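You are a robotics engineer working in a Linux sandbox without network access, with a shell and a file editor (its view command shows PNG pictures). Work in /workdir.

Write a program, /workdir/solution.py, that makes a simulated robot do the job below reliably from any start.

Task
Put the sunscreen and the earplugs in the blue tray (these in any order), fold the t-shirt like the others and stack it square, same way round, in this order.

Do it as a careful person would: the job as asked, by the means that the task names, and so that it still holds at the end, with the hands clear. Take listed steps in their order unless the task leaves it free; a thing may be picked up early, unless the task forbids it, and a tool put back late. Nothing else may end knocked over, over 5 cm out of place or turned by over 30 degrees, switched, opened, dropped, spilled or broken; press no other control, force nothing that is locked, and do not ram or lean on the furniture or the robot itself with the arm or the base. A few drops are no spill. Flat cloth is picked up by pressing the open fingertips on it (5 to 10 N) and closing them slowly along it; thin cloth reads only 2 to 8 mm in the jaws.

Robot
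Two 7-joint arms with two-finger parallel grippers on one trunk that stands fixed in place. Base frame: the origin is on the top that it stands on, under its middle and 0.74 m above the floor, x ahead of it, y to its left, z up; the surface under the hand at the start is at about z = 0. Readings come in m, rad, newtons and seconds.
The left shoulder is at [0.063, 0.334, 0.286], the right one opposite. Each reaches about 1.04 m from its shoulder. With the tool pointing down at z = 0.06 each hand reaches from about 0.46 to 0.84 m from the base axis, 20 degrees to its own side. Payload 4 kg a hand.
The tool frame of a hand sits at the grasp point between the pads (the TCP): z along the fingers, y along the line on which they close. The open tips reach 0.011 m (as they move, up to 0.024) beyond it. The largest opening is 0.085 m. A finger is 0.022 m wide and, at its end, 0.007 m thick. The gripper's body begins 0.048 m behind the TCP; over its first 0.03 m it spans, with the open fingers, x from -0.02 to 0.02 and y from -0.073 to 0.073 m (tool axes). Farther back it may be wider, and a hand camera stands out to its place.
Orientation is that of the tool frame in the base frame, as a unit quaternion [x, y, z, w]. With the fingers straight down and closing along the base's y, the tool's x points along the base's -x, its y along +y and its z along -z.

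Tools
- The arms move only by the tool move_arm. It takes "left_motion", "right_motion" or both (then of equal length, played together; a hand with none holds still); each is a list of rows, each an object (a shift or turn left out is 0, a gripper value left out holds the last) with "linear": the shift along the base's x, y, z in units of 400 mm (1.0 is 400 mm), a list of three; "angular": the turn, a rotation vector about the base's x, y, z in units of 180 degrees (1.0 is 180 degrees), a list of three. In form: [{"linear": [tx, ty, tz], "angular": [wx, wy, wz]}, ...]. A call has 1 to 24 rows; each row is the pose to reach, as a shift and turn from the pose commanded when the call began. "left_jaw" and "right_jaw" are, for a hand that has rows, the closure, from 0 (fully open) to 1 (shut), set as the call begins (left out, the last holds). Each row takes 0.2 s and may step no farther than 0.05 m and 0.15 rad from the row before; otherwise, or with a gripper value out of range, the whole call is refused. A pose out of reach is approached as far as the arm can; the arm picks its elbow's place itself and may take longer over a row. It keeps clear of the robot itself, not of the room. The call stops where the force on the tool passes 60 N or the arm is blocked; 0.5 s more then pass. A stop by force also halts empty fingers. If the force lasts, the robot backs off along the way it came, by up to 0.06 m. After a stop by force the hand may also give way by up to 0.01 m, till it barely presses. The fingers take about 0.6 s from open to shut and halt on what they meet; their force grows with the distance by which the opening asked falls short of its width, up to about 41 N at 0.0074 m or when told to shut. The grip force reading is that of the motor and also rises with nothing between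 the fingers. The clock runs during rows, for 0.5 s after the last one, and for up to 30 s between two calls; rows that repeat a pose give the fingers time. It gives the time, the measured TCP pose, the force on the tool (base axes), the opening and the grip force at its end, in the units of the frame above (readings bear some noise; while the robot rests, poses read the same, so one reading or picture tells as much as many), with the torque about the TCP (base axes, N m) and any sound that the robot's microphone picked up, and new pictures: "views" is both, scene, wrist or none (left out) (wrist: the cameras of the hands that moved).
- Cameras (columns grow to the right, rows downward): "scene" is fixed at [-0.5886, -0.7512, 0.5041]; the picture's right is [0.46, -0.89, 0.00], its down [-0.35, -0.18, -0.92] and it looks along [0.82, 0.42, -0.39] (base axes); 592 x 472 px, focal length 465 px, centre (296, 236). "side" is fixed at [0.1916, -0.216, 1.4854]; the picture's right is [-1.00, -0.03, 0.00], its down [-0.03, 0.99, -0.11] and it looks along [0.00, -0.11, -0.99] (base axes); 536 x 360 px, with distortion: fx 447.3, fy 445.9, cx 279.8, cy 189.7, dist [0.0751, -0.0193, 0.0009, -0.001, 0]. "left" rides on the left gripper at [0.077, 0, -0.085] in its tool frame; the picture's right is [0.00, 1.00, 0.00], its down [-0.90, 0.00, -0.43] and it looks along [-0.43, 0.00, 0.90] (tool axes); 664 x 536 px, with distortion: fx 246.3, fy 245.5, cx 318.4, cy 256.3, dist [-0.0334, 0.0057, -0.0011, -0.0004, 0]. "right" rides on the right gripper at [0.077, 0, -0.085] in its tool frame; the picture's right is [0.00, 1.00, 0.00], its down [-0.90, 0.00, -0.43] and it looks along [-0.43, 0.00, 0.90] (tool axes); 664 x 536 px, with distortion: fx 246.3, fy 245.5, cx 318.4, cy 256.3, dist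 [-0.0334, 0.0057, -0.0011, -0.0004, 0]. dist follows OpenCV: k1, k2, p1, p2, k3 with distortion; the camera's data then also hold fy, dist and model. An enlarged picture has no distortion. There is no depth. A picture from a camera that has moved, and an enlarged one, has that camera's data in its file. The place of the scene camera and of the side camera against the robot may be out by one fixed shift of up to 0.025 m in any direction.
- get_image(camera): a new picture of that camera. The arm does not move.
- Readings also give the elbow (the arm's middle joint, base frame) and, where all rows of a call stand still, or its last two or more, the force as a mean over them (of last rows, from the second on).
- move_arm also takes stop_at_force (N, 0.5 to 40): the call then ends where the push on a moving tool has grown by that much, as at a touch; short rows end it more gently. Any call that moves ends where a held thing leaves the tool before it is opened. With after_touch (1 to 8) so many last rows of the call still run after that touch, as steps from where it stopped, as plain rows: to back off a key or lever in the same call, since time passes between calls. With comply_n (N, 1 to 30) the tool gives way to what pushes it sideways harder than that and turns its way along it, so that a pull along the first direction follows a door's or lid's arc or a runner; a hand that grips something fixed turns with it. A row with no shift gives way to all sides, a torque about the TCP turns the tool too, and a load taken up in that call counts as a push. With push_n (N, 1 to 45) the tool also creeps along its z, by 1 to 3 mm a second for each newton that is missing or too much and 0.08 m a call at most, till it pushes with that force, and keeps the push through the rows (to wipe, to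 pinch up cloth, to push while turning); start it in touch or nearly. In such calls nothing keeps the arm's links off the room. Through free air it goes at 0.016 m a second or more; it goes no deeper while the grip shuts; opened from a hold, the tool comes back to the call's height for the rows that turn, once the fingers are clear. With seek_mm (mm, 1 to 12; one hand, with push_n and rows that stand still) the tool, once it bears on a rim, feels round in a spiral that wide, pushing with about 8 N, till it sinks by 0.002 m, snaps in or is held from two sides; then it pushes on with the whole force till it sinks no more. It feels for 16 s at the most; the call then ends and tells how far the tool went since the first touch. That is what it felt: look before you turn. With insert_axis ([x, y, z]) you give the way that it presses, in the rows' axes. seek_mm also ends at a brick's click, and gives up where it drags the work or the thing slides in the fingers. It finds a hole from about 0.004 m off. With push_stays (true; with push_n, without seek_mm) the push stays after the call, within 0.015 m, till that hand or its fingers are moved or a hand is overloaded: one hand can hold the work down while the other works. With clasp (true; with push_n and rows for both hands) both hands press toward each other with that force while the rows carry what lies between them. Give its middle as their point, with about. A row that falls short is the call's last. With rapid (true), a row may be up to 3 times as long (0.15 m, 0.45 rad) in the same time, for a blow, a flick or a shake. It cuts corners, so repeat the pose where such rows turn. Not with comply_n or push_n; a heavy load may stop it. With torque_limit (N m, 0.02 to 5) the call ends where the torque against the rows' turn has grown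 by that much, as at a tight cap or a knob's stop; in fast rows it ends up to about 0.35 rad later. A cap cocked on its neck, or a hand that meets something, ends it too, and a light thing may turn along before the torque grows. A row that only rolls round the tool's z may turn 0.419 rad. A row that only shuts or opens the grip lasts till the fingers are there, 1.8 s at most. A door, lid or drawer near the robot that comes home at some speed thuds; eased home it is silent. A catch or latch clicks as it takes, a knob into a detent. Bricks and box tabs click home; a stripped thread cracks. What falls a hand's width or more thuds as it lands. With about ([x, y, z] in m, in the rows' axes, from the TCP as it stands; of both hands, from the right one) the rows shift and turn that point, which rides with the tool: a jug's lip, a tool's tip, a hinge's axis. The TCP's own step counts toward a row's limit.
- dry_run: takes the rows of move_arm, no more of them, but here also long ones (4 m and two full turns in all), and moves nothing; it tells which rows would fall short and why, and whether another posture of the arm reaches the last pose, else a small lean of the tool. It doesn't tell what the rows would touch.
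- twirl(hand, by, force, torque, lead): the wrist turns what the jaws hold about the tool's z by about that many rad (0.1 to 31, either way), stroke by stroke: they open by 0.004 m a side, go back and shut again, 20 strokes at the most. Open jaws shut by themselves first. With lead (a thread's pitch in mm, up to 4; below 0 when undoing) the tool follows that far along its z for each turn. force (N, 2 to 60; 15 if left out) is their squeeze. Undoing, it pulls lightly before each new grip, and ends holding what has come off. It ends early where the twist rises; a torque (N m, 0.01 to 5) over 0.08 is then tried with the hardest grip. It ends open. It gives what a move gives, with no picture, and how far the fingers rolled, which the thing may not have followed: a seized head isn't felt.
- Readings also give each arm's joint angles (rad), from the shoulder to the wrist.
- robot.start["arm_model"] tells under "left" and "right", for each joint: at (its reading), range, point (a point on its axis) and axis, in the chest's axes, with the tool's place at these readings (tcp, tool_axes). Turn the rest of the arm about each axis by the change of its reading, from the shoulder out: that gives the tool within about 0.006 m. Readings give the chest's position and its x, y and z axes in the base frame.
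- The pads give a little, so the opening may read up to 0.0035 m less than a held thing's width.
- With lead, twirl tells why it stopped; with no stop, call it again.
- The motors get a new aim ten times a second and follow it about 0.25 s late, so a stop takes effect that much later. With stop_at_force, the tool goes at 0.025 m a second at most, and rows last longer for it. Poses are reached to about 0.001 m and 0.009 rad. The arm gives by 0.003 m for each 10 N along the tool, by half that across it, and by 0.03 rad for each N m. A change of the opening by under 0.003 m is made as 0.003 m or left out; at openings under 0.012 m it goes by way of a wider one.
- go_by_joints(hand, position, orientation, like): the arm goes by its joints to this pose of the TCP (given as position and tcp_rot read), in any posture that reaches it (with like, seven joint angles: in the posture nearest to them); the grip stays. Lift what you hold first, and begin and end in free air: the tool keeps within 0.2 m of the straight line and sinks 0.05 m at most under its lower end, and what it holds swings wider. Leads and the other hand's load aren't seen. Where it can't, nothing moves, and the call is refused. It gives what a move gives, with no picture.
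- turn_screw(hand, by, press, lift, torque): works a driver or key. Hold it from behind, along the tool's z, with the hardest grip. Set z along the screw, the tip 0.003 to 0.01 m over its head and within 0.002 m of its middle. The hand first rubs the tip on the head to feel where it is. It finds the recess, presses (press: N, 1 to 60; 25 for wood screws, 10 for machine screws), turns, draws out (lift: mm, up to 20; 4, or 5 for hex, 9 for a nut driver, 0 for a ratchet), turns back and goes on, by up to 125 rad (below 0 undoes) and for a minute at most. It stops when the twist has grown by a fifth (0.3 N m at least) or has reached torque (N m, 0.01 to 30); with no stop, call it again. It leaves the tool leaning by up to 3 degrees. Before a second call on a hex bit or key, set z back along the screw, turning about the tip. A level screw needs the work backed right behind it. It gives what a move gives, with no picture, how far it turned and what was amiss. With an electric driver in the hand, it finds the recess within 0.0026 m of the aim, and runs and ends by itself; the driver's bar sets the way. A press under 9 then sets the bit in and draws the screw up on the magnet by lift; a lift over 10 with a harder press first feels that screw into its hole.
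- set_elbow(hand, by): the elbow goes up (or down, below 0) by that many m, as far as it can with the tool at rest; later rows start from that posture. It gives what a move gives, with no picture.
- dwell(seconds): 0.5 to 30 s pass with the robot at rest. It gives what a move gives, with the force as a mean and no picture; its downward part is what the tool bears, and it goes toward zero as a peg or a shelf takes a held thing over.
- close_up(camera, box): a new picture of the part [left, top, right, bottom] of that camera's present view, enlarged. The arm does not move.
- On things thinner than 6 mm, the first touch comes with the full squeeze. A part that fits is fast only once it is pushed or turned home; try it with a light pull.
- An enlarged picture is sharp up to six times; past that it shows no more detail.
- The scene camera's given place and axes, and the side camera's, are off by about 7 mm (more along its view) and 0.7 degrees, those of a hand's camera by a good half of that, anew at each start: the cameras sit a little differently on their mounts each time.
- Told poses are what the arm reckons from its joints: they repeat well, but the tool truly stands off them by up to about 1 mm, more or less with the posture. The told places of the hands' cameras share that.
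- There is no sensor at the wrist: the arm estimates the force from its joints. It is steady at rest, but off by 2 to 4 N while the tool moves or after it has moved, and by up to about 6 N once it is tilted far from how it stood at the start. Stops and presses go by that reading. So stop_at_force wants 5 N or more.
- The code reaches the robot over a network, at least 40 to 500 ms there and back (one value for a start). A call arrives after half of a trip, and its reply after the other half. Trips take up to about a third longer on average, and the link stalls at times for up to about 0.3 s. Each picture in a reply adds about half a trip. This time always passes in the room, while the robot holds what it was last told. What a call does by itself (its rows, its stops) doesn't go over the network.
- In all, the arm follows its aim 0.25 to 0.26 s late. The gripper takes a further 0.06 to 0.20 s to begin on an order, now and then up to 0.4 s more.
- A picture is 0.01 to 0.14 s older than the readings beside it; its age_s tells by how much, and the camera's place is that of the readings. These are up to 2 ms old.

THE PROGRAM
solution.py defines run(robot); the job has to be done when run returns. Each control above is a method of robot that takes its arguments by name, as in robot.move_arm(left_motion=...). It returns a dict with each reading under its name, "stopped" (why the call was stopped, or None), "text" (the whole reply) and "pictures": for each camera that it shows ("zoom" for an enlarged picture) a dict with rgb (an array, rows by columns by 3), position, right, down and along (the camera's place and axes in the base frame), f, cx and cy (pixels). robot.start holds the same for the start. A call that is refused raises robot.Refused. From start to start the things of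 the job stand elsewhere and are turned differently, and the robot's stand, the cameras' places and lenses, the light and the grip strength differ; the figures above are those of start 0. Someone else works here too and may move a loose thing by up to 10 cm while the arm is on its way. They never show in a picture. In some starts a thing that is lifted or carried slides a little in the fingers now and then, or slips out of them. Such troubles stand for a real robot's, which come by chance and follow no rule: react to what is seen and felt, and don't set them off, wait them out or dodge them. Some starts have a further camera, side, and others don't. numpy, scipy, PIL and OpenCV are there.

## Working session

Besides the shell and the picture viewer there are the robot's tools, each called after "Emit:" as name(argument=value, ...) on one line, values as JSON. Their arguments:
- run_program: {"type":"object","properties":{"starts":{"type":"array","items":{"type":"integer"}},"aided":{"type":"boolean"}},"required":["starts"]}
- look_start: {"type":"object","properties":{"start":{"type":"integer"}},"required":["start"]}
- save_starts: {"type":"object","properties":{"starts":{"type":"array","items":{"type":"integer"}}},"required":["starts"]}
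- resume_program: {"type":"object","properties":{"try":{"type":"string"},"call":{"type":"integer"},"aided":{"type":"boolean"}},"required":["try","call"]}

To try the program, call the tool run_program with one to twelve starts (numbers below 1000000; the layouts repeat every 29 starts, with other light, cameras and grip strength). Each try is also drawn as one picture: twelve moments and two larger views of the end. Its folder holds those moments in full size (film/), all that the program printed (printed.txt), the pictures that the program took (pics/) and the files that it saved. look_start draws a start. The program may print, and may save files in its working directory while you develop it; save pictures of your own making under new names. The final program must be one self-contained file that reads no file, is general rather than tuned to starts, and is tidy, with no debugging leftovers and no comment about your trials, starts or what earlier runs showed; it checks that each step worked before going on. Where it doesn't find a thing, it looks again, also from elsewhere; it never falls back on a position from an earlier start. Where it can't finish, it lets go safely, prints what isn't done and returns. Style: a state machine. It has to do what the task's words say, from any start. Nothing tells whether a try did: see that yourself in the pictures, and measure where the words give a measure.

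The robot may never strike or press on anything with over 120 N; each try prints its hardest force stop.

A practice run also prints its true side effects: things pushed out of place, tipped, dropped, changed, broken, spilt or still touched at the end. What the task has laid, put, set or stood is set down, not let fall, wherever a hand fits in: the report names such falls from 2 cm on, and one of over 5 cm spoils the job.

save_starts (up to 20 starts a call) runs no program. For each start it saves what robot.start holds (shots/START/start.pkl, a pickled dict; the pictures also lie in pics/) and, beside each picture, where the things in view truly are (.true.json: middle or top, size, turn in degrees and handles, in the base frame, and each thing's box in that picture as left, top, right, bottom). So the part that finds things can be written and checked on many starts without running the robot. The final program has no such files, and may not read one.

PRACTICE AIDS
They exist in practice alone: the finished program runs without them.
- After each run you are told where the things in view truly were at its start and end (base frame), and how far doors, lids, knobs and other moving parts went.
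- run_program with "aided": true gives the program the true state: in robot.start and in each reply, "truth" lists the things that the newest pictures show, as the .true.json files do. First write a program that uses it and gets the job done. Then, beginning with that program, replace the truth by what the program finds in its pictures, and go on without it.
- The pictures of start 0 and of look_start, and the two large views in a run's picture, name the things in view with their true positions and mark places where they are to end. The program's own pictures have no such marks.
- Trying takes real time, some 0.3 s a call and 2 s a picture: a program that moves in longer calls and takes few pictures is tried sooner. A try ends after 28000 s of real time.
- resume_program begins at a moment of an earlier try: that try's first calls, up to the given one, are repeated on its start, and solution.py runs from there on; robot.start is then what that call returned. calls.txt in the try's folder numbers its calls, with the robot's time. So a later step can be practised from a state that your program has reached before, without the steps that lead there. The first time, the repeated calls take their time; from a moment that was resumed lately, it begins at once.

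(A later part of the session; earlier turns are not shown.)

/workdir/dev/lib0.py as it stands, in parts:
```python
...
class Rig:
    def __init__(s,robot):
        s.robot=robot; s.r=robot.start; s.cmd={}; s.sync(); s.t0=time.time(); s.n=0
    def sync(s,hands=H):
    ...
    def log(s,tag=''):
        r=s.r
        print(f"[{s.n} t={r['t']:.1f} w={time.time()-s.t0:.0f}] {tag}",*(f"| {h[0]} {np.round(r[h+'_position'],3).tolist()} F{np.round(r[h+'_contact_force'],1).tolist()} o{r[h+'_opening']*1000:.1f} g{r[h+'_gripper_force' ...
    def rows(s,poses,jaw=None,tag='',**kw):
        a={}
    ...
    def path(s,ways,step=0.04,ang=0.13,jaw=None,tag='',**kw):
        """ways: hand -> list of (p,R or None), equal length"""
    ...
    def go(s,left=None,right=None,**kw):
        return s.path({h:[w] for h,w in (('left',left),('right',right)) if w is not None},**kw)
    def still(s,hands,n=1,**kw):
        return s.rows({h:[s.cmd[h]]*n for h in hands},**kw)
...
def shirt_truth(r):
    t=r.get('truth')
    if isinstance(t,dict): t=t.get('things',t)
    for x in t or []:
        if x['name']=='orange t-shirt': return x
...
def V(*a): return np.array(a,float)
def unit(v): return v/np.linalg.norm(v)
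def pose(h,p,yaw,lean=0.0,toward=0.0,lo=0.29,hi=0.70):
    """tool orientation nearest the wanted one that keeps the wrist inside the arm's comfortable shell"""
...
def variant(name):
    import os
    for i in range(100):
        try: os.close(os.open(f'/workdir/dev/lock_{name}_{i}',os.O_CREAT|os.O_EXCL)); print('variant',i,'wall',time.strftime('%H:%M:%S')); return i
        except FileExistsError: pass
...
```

View /workdir/dev/o.png

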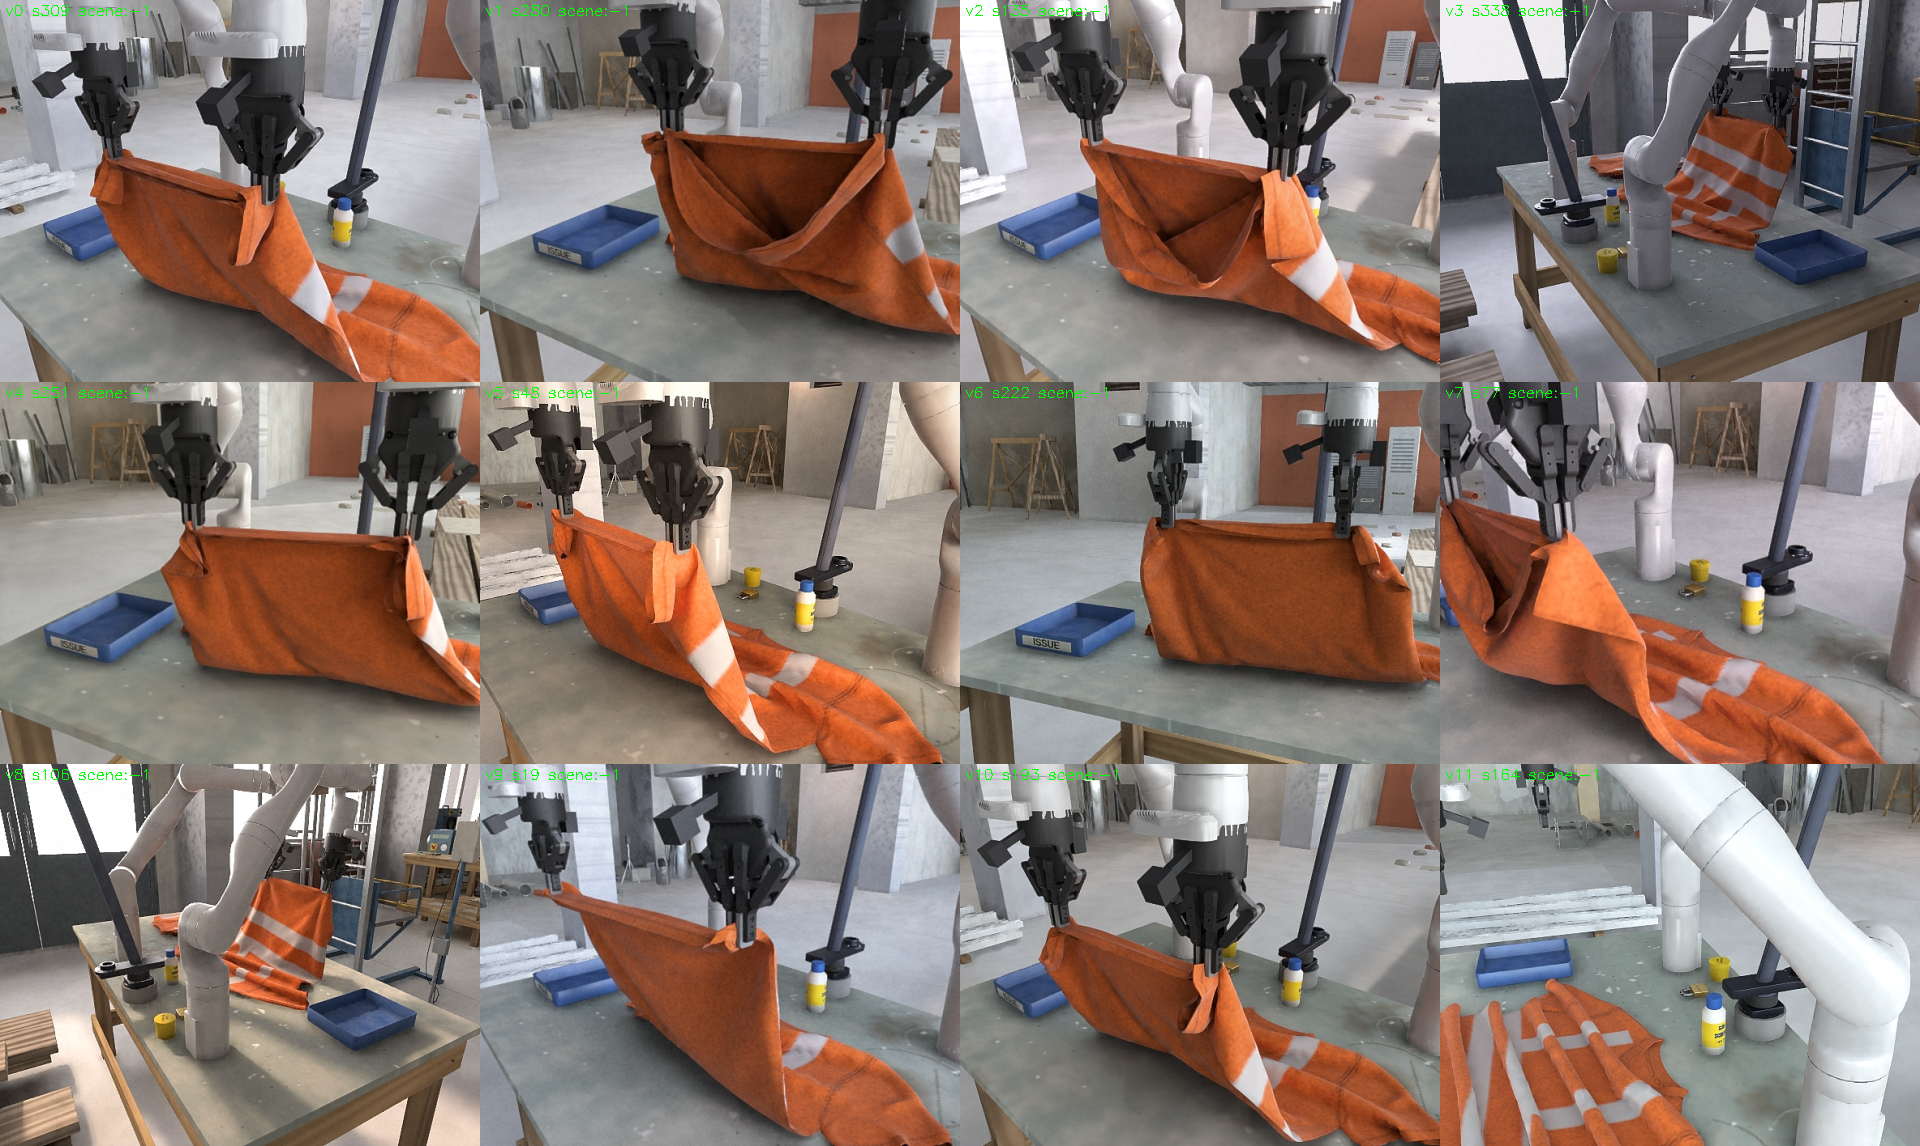

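```bash
cd /workdir; python3 - <<'E'
s=open('dev/lib0.py').read()
s=s.replace("""flush=True)
    def rows""","""flush=True,file=s.f)
    def rows""")
s=s.replace("s.t0=time.time(); s.n=0","s.t0=time.time(); s.n=0; s.f=open('log.txt','w')")
s+='''
def J(mm): return 1-mm/85.3
def pinch(g,hands,force=5):
    g.still(hands,6,push_n=force,tag='press')
    g.still(hands,1,push_n=force,jaw={h:1.0 for h in hands},tag='close')
def pair(m,d,a,ty,lean=0,toward=0,dz=0):
    """left hand at m+e*d/2, right at m-e*d/2, e at azimuth a"""
    e=V(np.cos(np.radians(a)),np.sin(np.radians(a)),0); m=np.asarray(m,float)
    return {'left':pose('left',m+e*d/2+Z*dz,ty,lean,toward),'right':pose('right',m-e*d/2,ty,lean,toward)}
def seq(g,l,**kw): return g.path({h:[w[h] for w in l] for h in l[0]},**kw)
def tr(g,tag=''):
    T=shirt_truth(g.r)
    if T: print(tag,'own',T['own_corners'],'neck',T['neck'],'top',T['top_z'],'open',T['lies_open'],'corners',T['corners'],{k:v for k,v in T.items() if k not in('own_corners','neck','top_z','lies_open','corners','name','centre')},file=g.f,flush=True)
    return T
'''
open('dev/lib0.py','w').write(s)
E
cat > solution.py <<'E'
import sys; sys.path.insert(0,'/workdir/dev')
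from lib0 import *
def run(robot):
    k=variant('e4')
    g=Rig(robot)
    T=shirt_truth(robot.start)
    hr,hl=[np.array(c)*[1,1,0] for c in T['own_corners'][:2]]; neck=np.array(T['neck'])*[1,1,0]
    u=unit(hl-hr); v=V(u[1],-u[0],0); yaw=np.degrees(np.arctan2(v[1],v[0]))
    c=0.06
    Hp=hr+u*0.097-v*[0.010,0.016][k%2]; Sp=neck-u*0.143+v*0.024
    ops={'left':J(52),'right':J(40)}
    g.go(left=pose('left',Hp+Z*0.09,yaw),right=pose('right',Sp+Z*0.09,yaw),jaw=ops,tag='above',step=0.048)
    g.go(left=pose('left',Hp+Z*0.03,yaw),right=pose('right',Sp+Z*0.03,yaw),tag='near')
    pinch(g,H,5)
    o1=[g.r[h+'_opening'] for h in H]
    m0=(Hp+Sp)/2; d0=np.linalg.norm(Hp-Sp); a0=np.degrees(np.arctan2(*(Hp-Sp)[1::-1]))
    d=0.642 if k%2==0 else 0.636
    seq(g,[pair(m0+Z*0.12,d0+0.03,a0,yaw),pair(V(m0[0]+0.05,c-0.05,0.35),d0+0.08,a0+25,a0+25),pair(V(0.52,c,0.52),0.56,55,55,15),pair(V(0.55,c,0.54),0.62,90,90,25)],step=0.048,tag='lift')
    seq(g,[pair(V(0.55,c,0.53),d,90,90,25)]*3,tag='stretch',views='scene'); tr(g)
    seq(g,[pair(V(0.55,c,0.51),d,90,90,25),pair(V(0.43,c,0.40),d,90,90,10),pair(V(0.31,c,0.315),d,90,90)],step=0.03,tag='lay')
    seq(g,[pair(V(0.39,c,0.25),d,90,90),pair(V(0.51,c,0.13),d,90,90),pair(V(0.605,c,0.033),d,90,90)],step=0.025,tag='lay')
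    g.still(H,1,jaw={'left':J(52),'right':J(52)},tag='open')
    seq(g,[pair(V(0.605,c,0.1),d,90,90),{'left':pose('left',V(0.5,c+0.2,0.42),180),'right':pose('right',V(0.5,c-0.25,0.42),180)}],step=0.048,ang=0.148,views='wrist')
    T=tr(g,'strip')
    xn,xf=0.342,0.622
    ny=T['neck'][1]
    if k<9:
        op,ins,F,ty=[(50,8,5,180),(50,8,8,180),(62,8,5,180),(62,12,8,180),(42,8,5,180),(50,14,5,180),(50,8,5,90),(62,8,5,90),(50,3,5,180)][k]
        print(op,ins,F,ty,file=g.f); ins/=1000
        y=ny+0.352; m=V((xn+xf)/2,y,0); w=xf-xn-2*ins
        seq(g,[pair(m+Z*0.1,w,180,ty),pair(m+Z*0.04,w,180,ty)],step=0.048,ang=0.148,jaw={h:J(op) for h in H},tag='above')
        pinch(g,H,F)
        o2=[g.r[h+'_opening'] for h in H]
        if ty==90: w-=0.03; ty=90
        t2=ty-90 if ty==180 else 180
        seq(g,[pair(m+Z*0.15,w,180,ty),pair(m+Z*0.42,w,180,ty)],step=0.035,tag='lift',views='scene'); tr(g)
        t1=ty-45 if ty==180 else 50
        t2=90 if ty==180 else 15
        seq(g,[pair(V(0.4,c,0.43),w,157,(ty+t1)/2),pair(V(0.33,c,0.43),w,135,t1),pair(V(0.28,c,0.43),w,112,(t1+t2)/2),pair(V(0.24,c,0.42),w,90,t2)],step=0.025,ang=0.1,tag='turn',views='both'); tr(g)
        seq(g,[pair(V(0.24,c,0.385),w,90,t2),pair(V(0.43,c,0.2),w,90,t2),pair(V(0.56,c,0.08),w,90,t2),pair(V(0.62,c,0.04),w,90,t2)],step=0.025,tag='lay',views='scene')
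        g.still(H,1,jaw={'left':J(52),'right':J(52)},tag='open')
        seq(g,[pair(V(0.62,c,0.12),w,90,t2)],step=0.03)
    else:
        op,ins,F,ty=[(50,8,5,90),(50,10,5,180),(40,12,5,180)][k-9]
        print(op,ins,F,ty,file=g.f); ins/=1000
        y=ny+0.035; m=V((xn+xf)/2,y,0); w=xf-xn-2*ins
        seq(g,[pair(m+Z*0.1,w,180,ty),pair(m+Z*0.04,w,180,ty)],step=0.048,ang=0.148,jaw={h:J(op) for h in H},tag='above')
        pinch(g,H,F)
        o2=[g.r[h+'_opening'] for h in H]
        if ty==90: w-=0.03
        t1=ty-45 if ty==180 else 50
        t2=90 if ty==180 else 15
        seq(g,[pair(m+V(0,0.05,0.15),w,180,ty),pair(V(0.46,c,0.45),w,157,(ty+t1)/2),pair(V(0.42,c,0.7),w,135,t1,20),pair(V(0.33,c,0.71),w,112,(t1+t2)/2,20),pair(V(0.29,c,0.71),w,90,t2,20)],step=0.04,tag='lift',views='scene'); tr(g)
        seq(g,[pair(V(0.29,c,0.67),w,90,t2,20),pair(V(0.63,c,0.37),w,90,t2,20),pair(V(0.56,c,0.31),w,90,t2,10)],step=0.03,tag='lay',views='scene'); tr(g)
        seq(g,[pair(V(0.36,c,0.12),w,90,t2),pair(V(0.275,c,0.04),w,90,t2)],step=0.03,tag='lay',views='scene')
        g.still(H,1,jaw={'left':J(52),'right':J(52)},tag='open')
        seq(g,[pair(V(0.275,c,0.12),w,90,t2)],step=0.03)
    seq(g,[{'left':pose('left',V(0.5,c+0.03,0.36),180),'right':pose('right',V(0.5,c-0.35,0.36),180)}],step=0.048,ang=0.148,views='both',jaw={h:0 for h in H})
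    tr(g,'end'); print(o1,o2)
E
```

```text
(no output)
```

Emit:
run_program(starts=[19,48,77,106,135,164,193,222,251,280,309,338], aided=true)

```text
start 19: the program ran to its end; ended at 63 s after 19 calls; force stops 0; side effects: none; picture: runs/007_start19/film.png
truly, at the start (base frame, m): sunscreen middle [0.114, 0.041, 0.056], turned 114.0 degrees; blue tray top [0.44, -0.43, 0.004], turned 90.0 degrees; earplugs middle [-0.006, -0.23, 0.023], turned -112.0 degrees; orange t-shirt middle [0.413, 0.034, 0.011], its own corners (two of the hem, then the upper outer ends) [[0.65, -0.242, 0.002], [0.612, 0.234, 0.001], [0.286, 0.397, 0.009], [0.34, -0.291, 0.001]], the middle of its top edge [0.215, 0.062, 0.002], 65% lying open; blue tray middle [0.44, -0.43, 0.02], turned 90.0 degrees
truly, at the end (base frame, m): sunscreen middle [0.114, 0.041, 0.056], turned 114.0 degrees; blue tray top [0.44, -0.43, 0.004], turned 90.0 degrees; earplugs middle [-0.006, -0.23, 0.023], turned -112.0 degrees; orange t-shirt middle [0.467, 0.064, 0.012], its own corners (two of the hem, then the upper outer ends) [[0.35, -0.079, 0.023], [0.352, 0.246, 0.009], [0.336, 0.135, 0.001], [0.368, -0.008, 0.006]], the middle of its top edge [0.283, 0.046, 0.002], 36% lying open; blue tray middle [0.44, -0.43, 0.02], turned 90.0 degrees
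variant 1 wall 23:52:05
[0.0023, 0.0046] [0.0027, 0.0076]

start 48: the program ran to its end; ended at 64 s after 19 calls; force stops 0; side effects: none; picture: runs/007_start48/film.png
truly, at the start (base frame, m): sunscreen middle [0.114, 0.041, 0.056], turned 114.0 degrees; blue tray top [0.44, -0.43, 0.004], turned 90.0 degrees; earplugs middle [-0.006, -0.23, 0.023], turned -112.0 degrees; orange t-shirt middle [0.413, 0.034, 0.011], its own corners (two of the hem, then the upper outer ends) [[0.65, -0.242, 0.002], [0.612, 0.234, 0.001], [0.286, 0.397, 0.009], [0.34, -0.291, 0.001]], the middle of its top edge [0.215, 0.062, 0.002], 65% lying open; blue tray middle [0.44, -0.43, 0.02], turned 90.0 degrees
truly, at the end (base frame, m): sunscreen middle [0.114, 0.041, 0.056], turned 114.0 degrees; blue tray top [0.44, -0.43, 0.004], turned 90.0 degrees; earplugs middle [-0.006, -0.23, 0.023], turned -112.0 degrees; orange t-shirt middle [0.523, -0.203, 0.024], its own corners (two of the hem, then the upper outer ends) [[0.658, -0.271, 0.002], [0.467, 0.086, 0.002], [0.638, -0.27, 0.002], [0.426, -0.232, 0.056]], the middle of its top edge [0.492, -0.298, 0.028], 28% lying open; blue tray middle [0.44, -0.43, 0.02], turned 90.0 degrees
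variant 8 wall 23:53:02
[0.0, 0.0035] [0.0, 0.0]

start 77: the program ran to its end; ended at 64 s after 20 calls; force stops 0; side effects: none; picture: runs/007_start77/film.png
truly, at the start (base frame, m): sunscreen middle [0.114, 0.041, 0.056], turned 114.0 degrees; blue tray top [0.44, -0.43, 0.004], turned 90.0 degrees; earplugs middle [-0.006, -0.23, 0.023], turned -112.0 degrees; orange t-shirt middle [0.413, 0.034, 0.011], its own corners (two of the hem, then the upper outer ends) [[0.65, -0.242, 0.002], [0.612, 0.234, 0.001], [0.286, 0.397, 0.009], [0.34, -0.291, 0.001]], the middle of its top edge [0.215, 0.062, 0.002], 65% lying open; blue tray middle [0.44, -0.43, 0.02], turned 90.0 degrees
truly, at the end (base frame, m): sunscreen middle [0.114, 0.041, 0.056], turned 114.0 degrees; blue tray top [0.44, -0.43, 0.004], turned 90.0 degrees; earplugs middle [-0.006, -0.23, 0.023], turned -112.0 degrees; orange t-shirt middle [0.5, -0.21, 0.024], its own corners (two of the hem, then the upper outer ends) [[0.627, -0.274, 0.002], [0.44, 0.104, 0.002], [0.604, -0.314, 0.004], [0.416, -0.237, 0.041]], the middle of its top edge [0.492, -0.323, 0.027], 28% lying open; blue tray middle [0.44, -0.43, 0.02], turned 90.0 degrees
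variant 2 wall 23:52:05
[0.0, 0.004] [0.0, 0.0]

start 106: the program crashed; ended at 41 s after 15 calls; force stops 0; side effects: none; picture: runs/007_start106/film.png
truly, at the start (base frame, m): sunscreen middle [0.114, 0.041, 0.056], turned 114.0 degrees; blue tray top [0.44, -0.43, 0.004], turned 90.0 degrees; earplugs middle [-0.006, -0.23, 0.023], turned -112.0 degrees; orange t-shirt middle [0.413, 0.034, 0.011], its own corners (two of the hem, then the upper outer ends) [[0.65, -0.242, 0.002], [0.612, 0.234, 0.001], [0.286, 0.397, 0.009], [0.34, -0.291, 0.001]], the middle of its top edge [0.215, 0.062, 0.002], 65% lying open; blue tray middle [0.44, -0.43, 0.02], turned 90.0 degrees
truly, at the end (base frame, m): sunscreen middle [0.114, 0.041, 0.056], turned 114.0 degrees; blue tray top [0.44, -0.43, 0.004], turned 90.0 degrees; earplugs middle [-0.006, -0.23, 0.023], turned -112.0 degrees; orange t-shirt middle [0.484, 0.022, 0.007], its own corners (two of the hem, then the upper outer ends) [[0.526, 0.385, 0.002], [0.441, 0.366, 0.002], [0.544, -0.137, 0.001], [0.435, -0.157, 0.012]], the middle of its top edge [0.482, -0.283, 0.002], 52% lying open; blue tray middle [0.44, -0.43, 0.02], turned 90.0 degrees; padlock middle [0.08, -0.17, 0.008], turned -93.0 degrees
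variant 9 wall 23:53:03
Traceback (most recent call last):
  File "solution.py", line 53, in run
    seq(g,[pair(m+V(0,0.05,0.15),w,180,ty),pair(V(0.46,c,0.45),w,157,(ty+t1)/2),pair(V(0.42,c,0.7),w,135,t1,20),pair(V(0.33,c,0.71),w,112,(t1+t2)/2,20),pair(V(0.29,c,0.71),w,90,t2,20)],step=0.04,tag='lift',views='scene'); tr(g)
    ~~~^^^^^^^^^^^^^^^^^^^^^^^^^^^^^^^^^^^^^^^^^^^^^^^^^^^^^^^^^^^^^^^^^^^^^^^^^^^^^^^^^^^^^^^^^^^^^^^^^^^^^^^^^^^^^^^^^^^^^^^^^^^^^^^^^^^^^^^^^^^^^^^^^^^^^^^^^^^^^^^^^^^^^^^^^^^^^^^^^^^^^^^^^^^^^^^^^^^^^^^^^^^^^^^^^^^^^
  File "/workdir/dev/lib0.py", line 97, in seq
    def seq(g,l,**kw): return g.path({h:[w[h] for w in l] for h in l[0]},**kw)
                              ~~~~~~^^^^^^^^^^^^^^^^^^^^^^^^^^^^^^^^^^^^^^^^^^
  File "/workdir/dev/lib0.py", line 47, in path
    s.rows({h:o[i:i+24] for h,o in out.items()},jaw=jaw if i==0 else None,tag=tag,**k)
    ~~~~~~^^^^^^^^^^^^^^^^^^^^^^^^^^^^^^^^^^^^^^^^^^^^^^^^^^^^^^^^^^^^^^^^^^^^^^^^^^^^
  File "/workdir/dev/lib0.py", line 24, in rows
    s.r=s.robot.move_arm(**a,**kw); s.n+=1
        ~~~~~~~~~~~~~~~~^^^^^^^^^^
Refused: row 1 steps farther than a row can; nothing moved

start 135: the program crashed; ended at 49 s after 15 calls; force stops 0; side effects: site tee is still touched; picture: runs/007_start135/film.png
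truly, at the start (base frame, m): sunscreen middle [0.114, 0.041, 0.056], turned 114.0 degrees; blue tray top [0.44, -0.43, 0.004], turned 90.0 degrees; earplugs middle [-0.006, -0.23, 0.023], turned -112.0 degrees; orange t-shirt middle [0.413, 0.034, 0.011], its own corners (two of the hem, then the upper outer ends) [[0.65, -0.242, 0.002], [0.612, 0.234, 0.001], [0.286, 0.397, 0.009], [0.34, -0.291, 0.001]], the middle of its top edge [0.215, 0.062, 0.002], 65% lying open; blue tray middle [0.44, -0.43, 0.02], turned 90.0 degrees; padlock middle [0.08, -0.17, 0.008], turned -93.0 degrees
truly, at the end (base frame, m): sunscreen middle [0.114, 0.041, 0.056], turned 114.0 degrees; blue tray top [0.44, -0.43, 0.004], turned 90.0 degrees; earplugs middle [-0.006, -0.23, 0.023], turned -112.0 degrees; orange t-shirt middle [0.484, 0.021, 0.027], its own corners (two of the hem, then the upper outer ends) [[0.525, 0.375, 0.003], [0.428, 0.367, 0.002], [0.542, -0.156, 0.006], [0.441, -0.154, 0.044]], the middle of its top edge [0.479, -0.217, 0.123], 47% lying open; blue tray middle [0.44, -0.43, 0.02], turned 90.0 degrees; padlock middle [0.08, -0.17, 0.008], turned -93.0 degrees
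variant 11 wall 23:53:05
Traceback (most recent call last):
  File "solution.py", line 53, in run
    seq(g,[pair(m+V(0,0.05,0.15),w,180,ty),pair(V(0.46,c,0.45),w,157,(ty+t1)/2),pair(V(0.42,c,0.7),w,135,t1,20),pair(V(0.33,c,0.71),w,112,(t1+t2)/2,20),pair(V(0.29,c,0.71),w,90,t2,20)],step=0.04,tag='lift',views='scene'); tr(g)
    ~~~^^^^^^^^^^^^^^^^^^^^^^^^^^^^^^^^^^^^^^^^^^^^^^^^^^^^^^^^^^^^^^^^^^^^^^^^^^^^^^^^^^^^^^^^^^^^^^^^^^^^^^^^^^^^^^^^^^^^^^^^^^^^^^^^^^^^^^^^^^^^^^^^^^^^^^^^^^^^^^^^^^^^^^^^^^^^^^^^^^^^^^^^^^^^^^^^^^^^^^^^^^^^^^^^^^^^^
  File "/workdir/dev/lib0.py", line 97, in seq
    def seq(g,l,**kw): return g.path({h:[w[h] for w in l] for h in l[0]},**kw)
                              ~~~~~~^^^^^^^^^^^^^^^^^^^^^^^^^^^^^^^^^^^^^^^^^^
  File "/workdir/dev/lib0.py", line 47, in path
    s.rows({h:o[i:i+24] for h,o in out.items()},jaw=jaw if i==0 else None,tag=tag,**k)
    ~~~~~~^^^^^^^^^^^^^^^^^^^^^^^^^^^^^^^^^^^^^^^^^^^^^^^^^^^^^^^^^^^^^^^^^^^^^^^^^^^^
  File "/workdir/dev/lib0.py", line 24, in rows
    s.r=s.robot.move_arm(**a,**kw); s.n+=1
        ~~~~~~~~~~~~~~~~^^^^^^^^^^
Refused: row 1 steps farther than a row can; nothing moved

start 164: the program ran to its end; ended at 66 s after 19 calls; force stops 0; side effects: none; picture: runs/007_start164/film.png
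truly, at the start (base frame, m): sunscreen middle [0.114, 0.041, 0.056], turned 114.0 degrees; blue tray top [0.44, -0.43, 0.004], turned 90.0 degrees; earplugs middle [-0.006, -0.23, 0.023], turned -112.0 degrees; orange t-shirt middle [0.413, 0.034, 0.011], its own corners (two of the hem, then the upper outer ends) [[0.65, -0.242, 0.002], [0.612, 0.234, 0.001], [0.286, 0.397, 0.009], [0.34, -0.291, 0.001]], the middle of its top edge [0.215, 0.062, 0.002], 65% lying open; blue tray middle [0.44, -0.43, 0.02], turned 90.0 degrees
truly, at the end (base frame, m): sunscreen middle [0.114, 0.041, 0.056], turned 114.0 degrees; blue tray top [0.44, -0.43, 0.004], turned 90.0 degrees; earplugs middle [-0.006, -0.23, 0.023], turned -112.0 degrees; orange t-shirt middle [0.47, 0.06, 0.013], its own corners (two of the hem, then the upper outer ends) [[0.334, -0.068, 0.011], [0.342, 0.16, 0.008], [0.359, 0.073, 0.006], [0.358, 0.017, 0.005]], the middle of its top edge [0.29, 0.082, 0.002], 32% lying open; blue tray middle [0.44, -0.43, 0.02], turned 90.0 degrees
variant 5 wall 23:52:07
[0.0019, 0.0035] [0.0049, 0.0065]

start 193: the program crashed; ended at 50 s after 15 calls; force stops 0; side effects: site tee is still touched; picture: runs/007_start193/film.png
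truly, at the start (base frame, m): sunscreen middle [0.114, 0.041, 0.056], turned 114.0 degrees; blue tray top [0.44, -0.43, 0.004], turned 90.0 degrees; earplugs middle [-0.006, -0.23, 0.023], turned -112.0 degrees; orange t-shirt middle [0.413, 0.034, 0.011], its own corners (two of the hem, then the upper outer ends) [[0.65, -0.242, 0.002], [0.612, 0.234, 0.001], [0.286, 0.397, 0.009], [0.34, -0.291, 0.001]], the middle of its top edge [0.215, 0.062, 0.002], 65% lying open; blue tray middle [0.44, -0.43, 0.02], turned 90.0 degrees
truly, at the end (base frame, m): sunscreen middle [0.114, 0.041, 0.056], turned 114.0 degrees; blue tray top [0.44, -0.43, 0.004], turned 90.0 degrees; earplugs middle [-0.006, -0.23, 0.023], turned -112.0 degrees; orange t-shirt middle [0.511, -0.2, 0.038], its own corners (two of the hem, then the upper outer ends) [[0.663, -0.265, 0.002], [0.435, 0.099, 0.002], [0.594, -0.314, 0.009], [0.45, -0.235, 0.059]], the middle of its top edge [0.561, -0.241, 0.115], 28% lying open; blue tray middle [0.44, -0.43, 0.02], turned 90.0 degrees; padlock middle [0.08, -0.17, 0.008], turned -93.0 degrees
variant 10 wall 23:53:03
Traceback (most recent call last):
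  File "solution.py", line 53, in run
    seq(g,[pair(m+V(0,0.05,0.15),w,180,ty),pair(V(0.46,c,0.45),w,157,(ty+t1)/2),pair(V(0.42,c,0.7),w,135,t1,20),pair(V(0.33,c,0.71),w,112,(t1+t2)/2,20),pair(V(0.29,c,0.71),w,90,t2,20)],step=0.04,tag='lift',views='scene'); tr(g)
    ~~~^^^^^^^^^^^^^^^^^^^^^^^^^^^^^^^^^^^^^^^^^^^^^^^^^^^^^^^^^^^^^^^^^^^^^^^^^^^^^^^^^^^^^^^^^^^^^^^^^^^^^^^^^^^^^^^^^^^^^^^^^^^^^^^^^^^^^^^^^^^^^^^^^^^^^^^^^^^^^^^^^^^^^^^^^^^^^^^^^^^^^^^^^^^^^^^^^^^^^^^^^^^^^^^^^^^^^
  File "/workdir/dev/lib0.py", line 97, in seq
    def seq(g,l,**kw): return g.path({h:[w[h] for w in l] for h in l[0]},**kw)
                              ~~~~~~^^^^^^^^^^^^^^^^^^^^^^^^^^^^^^^^^^^^^^^^^^
  File "/workdir/dev/lib0.py", line 47, in path
    s.rows({h:o[i:i+24] for h,o in out.items()},jaw=jaw if i==0 else None,tag=tag,**k)
    ~~~~~~^^^^^^^^^^^^^^^^^^^^^^^^^^^^^^^^^^^^^^^^^^^^^^^^^^^^^^^^^^^^^^^^^^^^^^^^^^^^
  File "/workdir/dev/lib0.py", line 24, in rows
    s.r=s.robot.move_arm(**a,**kw); s.n+=1
        ~~~~~~~~~~~~~~~~^^^^^^^^^^
Refused: row 1 steps farther than a row can; nothing moved

start 222: the program ran to its end; ended at 61 s after 19 calls; force stops 0; side effects: none; picture: runs/007_start222/film.png
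truly, at the start (base frame, m): sunscreen middle [0.114, 0.041, 0.056], turned 114.0 degrees; blue tray top [0.44, -0.43, 0.004], turned 90.0 degrees; earplugs middle [-0.006, -0.23, 0.023], turned -112.0 degrees; orange t-shirt middle [0.413, 0.034, 0.011], its own corners (two of the hem, then the upper outer ends) [[0.65, -0.242, 0.002], [0.612, 0.234, 0.001], [0.286, 0.397, 0.009], [0.34, -0.291, 0.001]], the middle of its top edge [0.215, 0.062, 0.002], 65% lying open; blue tray middle [0.44, -0.43, 0.02], turned 90.0 degrees
truly, at the end (base frame, m): sunscreen middle [0.114, 0.041, 0.056], turned 114.0 degrees; blue tray top [0.44, -0.43, 0.004], turned 90.0 degrees; earplugs middle [-0.006, -0.23, 0.023], turned -112.0 degrees; orange t-shirt middle [0.471, 0.06, 0.014], its own corners (two of the hem, then the upper outer ends) [[0.363, -0.097, 0.005], [0.362, 0.207, 0.012], [0.362, 0.106, 0.001], [0.369, 0.004, 0.001]], the middle of its top edge [0.29, 0.057, 0.002], 34% lying open; blue tray middle [0.44, -0.43, 0.02], turned 90.0 degrees
variant 3 wall 23:52:06
[0.0036, 0.0045] [0.0069, 0.0045]

start 251: the program ran to its end; ended at 56 s after 19 calls; force stops 0; side effects: none; picture: runs/007_start251/film.png
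truly, at the start (base frame, m): sunscreen middle [0.114, 0.041, 0.056], turned 114.0 degrees; blue tray top [0.44, -0.43, 0.004], turned 90.0 degrees; earplugs middle [-0.006, -0.23, 0.023], turned -112.0 degrees; orange t-shirt middle [0.413, 0.034, 0.011], its own corners (two of the hem, then the upper outer ends) [[0.65, -0.242, 0.002], [0.612, 0.234, 0.001], [0.286, 0.397, 0.009], [0.34, -0.291, 0.001]], the middle of its top edge [0.215, 0.062, 0.002], 65% lying open; blue tray middle [0.44, -0.43, 0.02], turned 90.0 degrees
truly, at the end (base frame, m): sunscreen middle [0.114, 0.041, 0.056], turned 114.0 degrees; blue tray top [0.44, -0.43, 0.004], turned 90.0 degrees; earplugs middle [-0.006, -0.23, 0.023], turned -112.0 degrees; orange t-shirt middle [0.485, 0.023, 0.007], its own corners (two of the hem, then the upper outer ends) [[0.532, 0.386, 0.002], [0.447, 0.371, 0.002], [0.549, -0.138, 0.001], [0.43, -0.153, 0.005]], the middle of its top edge [0.483, -0.282, 0.002], 52% lying open; blue tray middle [0.44, -0.43, 0.02], turned 90.0 degrees
variant 7 wall 23:53:01
[0.0025, 0.0032] [0.0, 0.0]

start 280: the program ran to its end; ended at 65 s after 19 calls; force stops 0; side effects: none; picture: runs/007_start280/film.png
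truly, at the start (base frame, m): sunscreen middle [0.114, 0.041, 0.056], turned 114.0 degrees; blue tray top [0.44, -0.43, 0.004], turned 90.0 degrees; earplugs middle [-0.006, -0.23, 0.023], turned -112.0 degrees; orange t-shirt middle [0.413, 0.034, 0.011], its own corners (two of the hem, then the upper outer ends) [[0.65, -0.242, 0.002], [0.612, 0.234, 0.001], [0.286, 0.397, 0.009], [0.34, -0.291, 0.001]], the middle of its top edge [0.215, 0.062, 0.002], 65% lying open; blue tray middle [0.44, -0.43, 0.02], turned 90.0 degrees
truly, at the end (base frame, m): sunscreen middle [0.114, 0.041, 0.056], turned 114.0 degrees; blue tray top [0.44, -0.43, 0.004], turned 90.0 degrees; earplugs middle [-0.006, -0.23, 0.023], turned -112.0 degrees; orange t-shirt middle [0.494, -0.204, 0.024], its own corners (two of the hem, then the upper outer ends) [[0.643, -0.263, 0.002], [0.425, 0.102, 0.002], [0.609, -0.293, 0.007], [0.415, -0.237, 0.05]], the middle of its top edge [0.476, -0.292, 0.025], 28% lying open; blue tray middle [0.44, -0.43, 0.02], turned 90.0 degrees
variant 6 wall 23:53:00
[0.0, 0.0042] [0.0, 0.0]

start 309: the program ran to its end; ended at 58 s after 19 calls; force stops 0; side effects: none; picture: runs/007_start309/film.png
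truly, at the start (base frame, m): sunscreen middle [0.114, 0.041, 0.056], turned 114.0 degrees; blue tray top [0.44, -0.43, 0.004], turned 90.0 degrees; earplugs middle [-0.006, -0.23, 0.023], turned -112.0 degrees; orange t-shirt middle [0.413, 0.034, 0.011], its own corners (two of the hem, then the upper outer ends) [[0.65, -0.242, 0.002], [0.612, 0.234, 0.001], [0.286, 0.397, 0.009], [0.34, -0.291, 0.001]], the middle of its top edge [0.215, 0.062, 0.002], 65% lying open; blue tray middle [0.44, -0.43, 0.02], turned 90.0 degrees; padlock middle [0.08, -0.17, 0.008], turned -93.0 degrees
truly, at the end (base frame, m): sunscreen middle [0.114, 0.041, 0.056], turned 114.0 degrees; blue tray top [0.44, -0.43, 0.004], turned 90.0 degrees; earplugs middle [-0.006, -0.23, 0.023], turned -112.0 degrees; orange t-shirt middle [0.492, -0.209, 0.024], its own corners (two of the hem, then the upper outer ends) [[0.64, -0.264, 0.002], [0.418, 0.093, 0.002], [0.61, -0.288, 0.001], [0.416, -0.23, 0.047]], the middle of its top edge [0.482, -0.291, 0.014], 28% lying open; blue tray middle [0.44, -0.43, 0.02], turned 90.0 degrees
variant 0 wall 23:52:01
[0.0, 0.003] [0.0, 0.0]

start 338: the program ran to its end; ended at 60 s after 19 calls; force stops 0; side effects: none; picture: runs/007_start338/film.png
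truly, at the start (base frame, m): sunscreen middle [0.114, 0.041, 0.056], turned 114.0 degrees; blue tray top [0.44, -0.43, 0.004], turned 90.0 degrees; earplugs middle [-0.006, -0.23, 0.023], turned -112.0 degrees; orange t-shirt middle [0.413, 0.034, 0.011], its own corners (two of the hem, then the upper outer ends) [[0.65, -0.242, 0.002], [0.612, 0.234, 0.001], [0.286, 0.397, 0.009], [0.34, -0.291, 0.001]], the middle of its top edge [0.215, 0.062, 0.002], 65% lying open; blue tray middle [0.44, -0.43, 0.02], turned 90.0 degrees; padlock middle [0.08, -0.17, 0.008], turned -93.0 degrees
truly, at the end (base frame, m): sunscreen middle [0.114, 0.041, 0.056], turned 114.0 degrees; blue tray top [0.44, -0.43, 0.004], turned 90.0 degrees; earplugs middle [-0.006, -0.23, 0.023], turned -112.0 degrees; orange t-shirt middle [0.494, -0.202, 0.022], its own corners (two of the hem, then the upper outer ends) [[0.644, -0.264, 0.002], [0.438, 0.102, 0.002], [0.592, -0.313, 0.019], [0.41, -0.264, 0.034]], the middle of its top edge [0.485, -0.299, 0.021], 29% lying open; blue tray middle [0.44, -0.43, 0.02], turned 90.0 degrees
variant 4 wall 23:52:06
[0.0, 0.0032] [0.0, 0.0]
```

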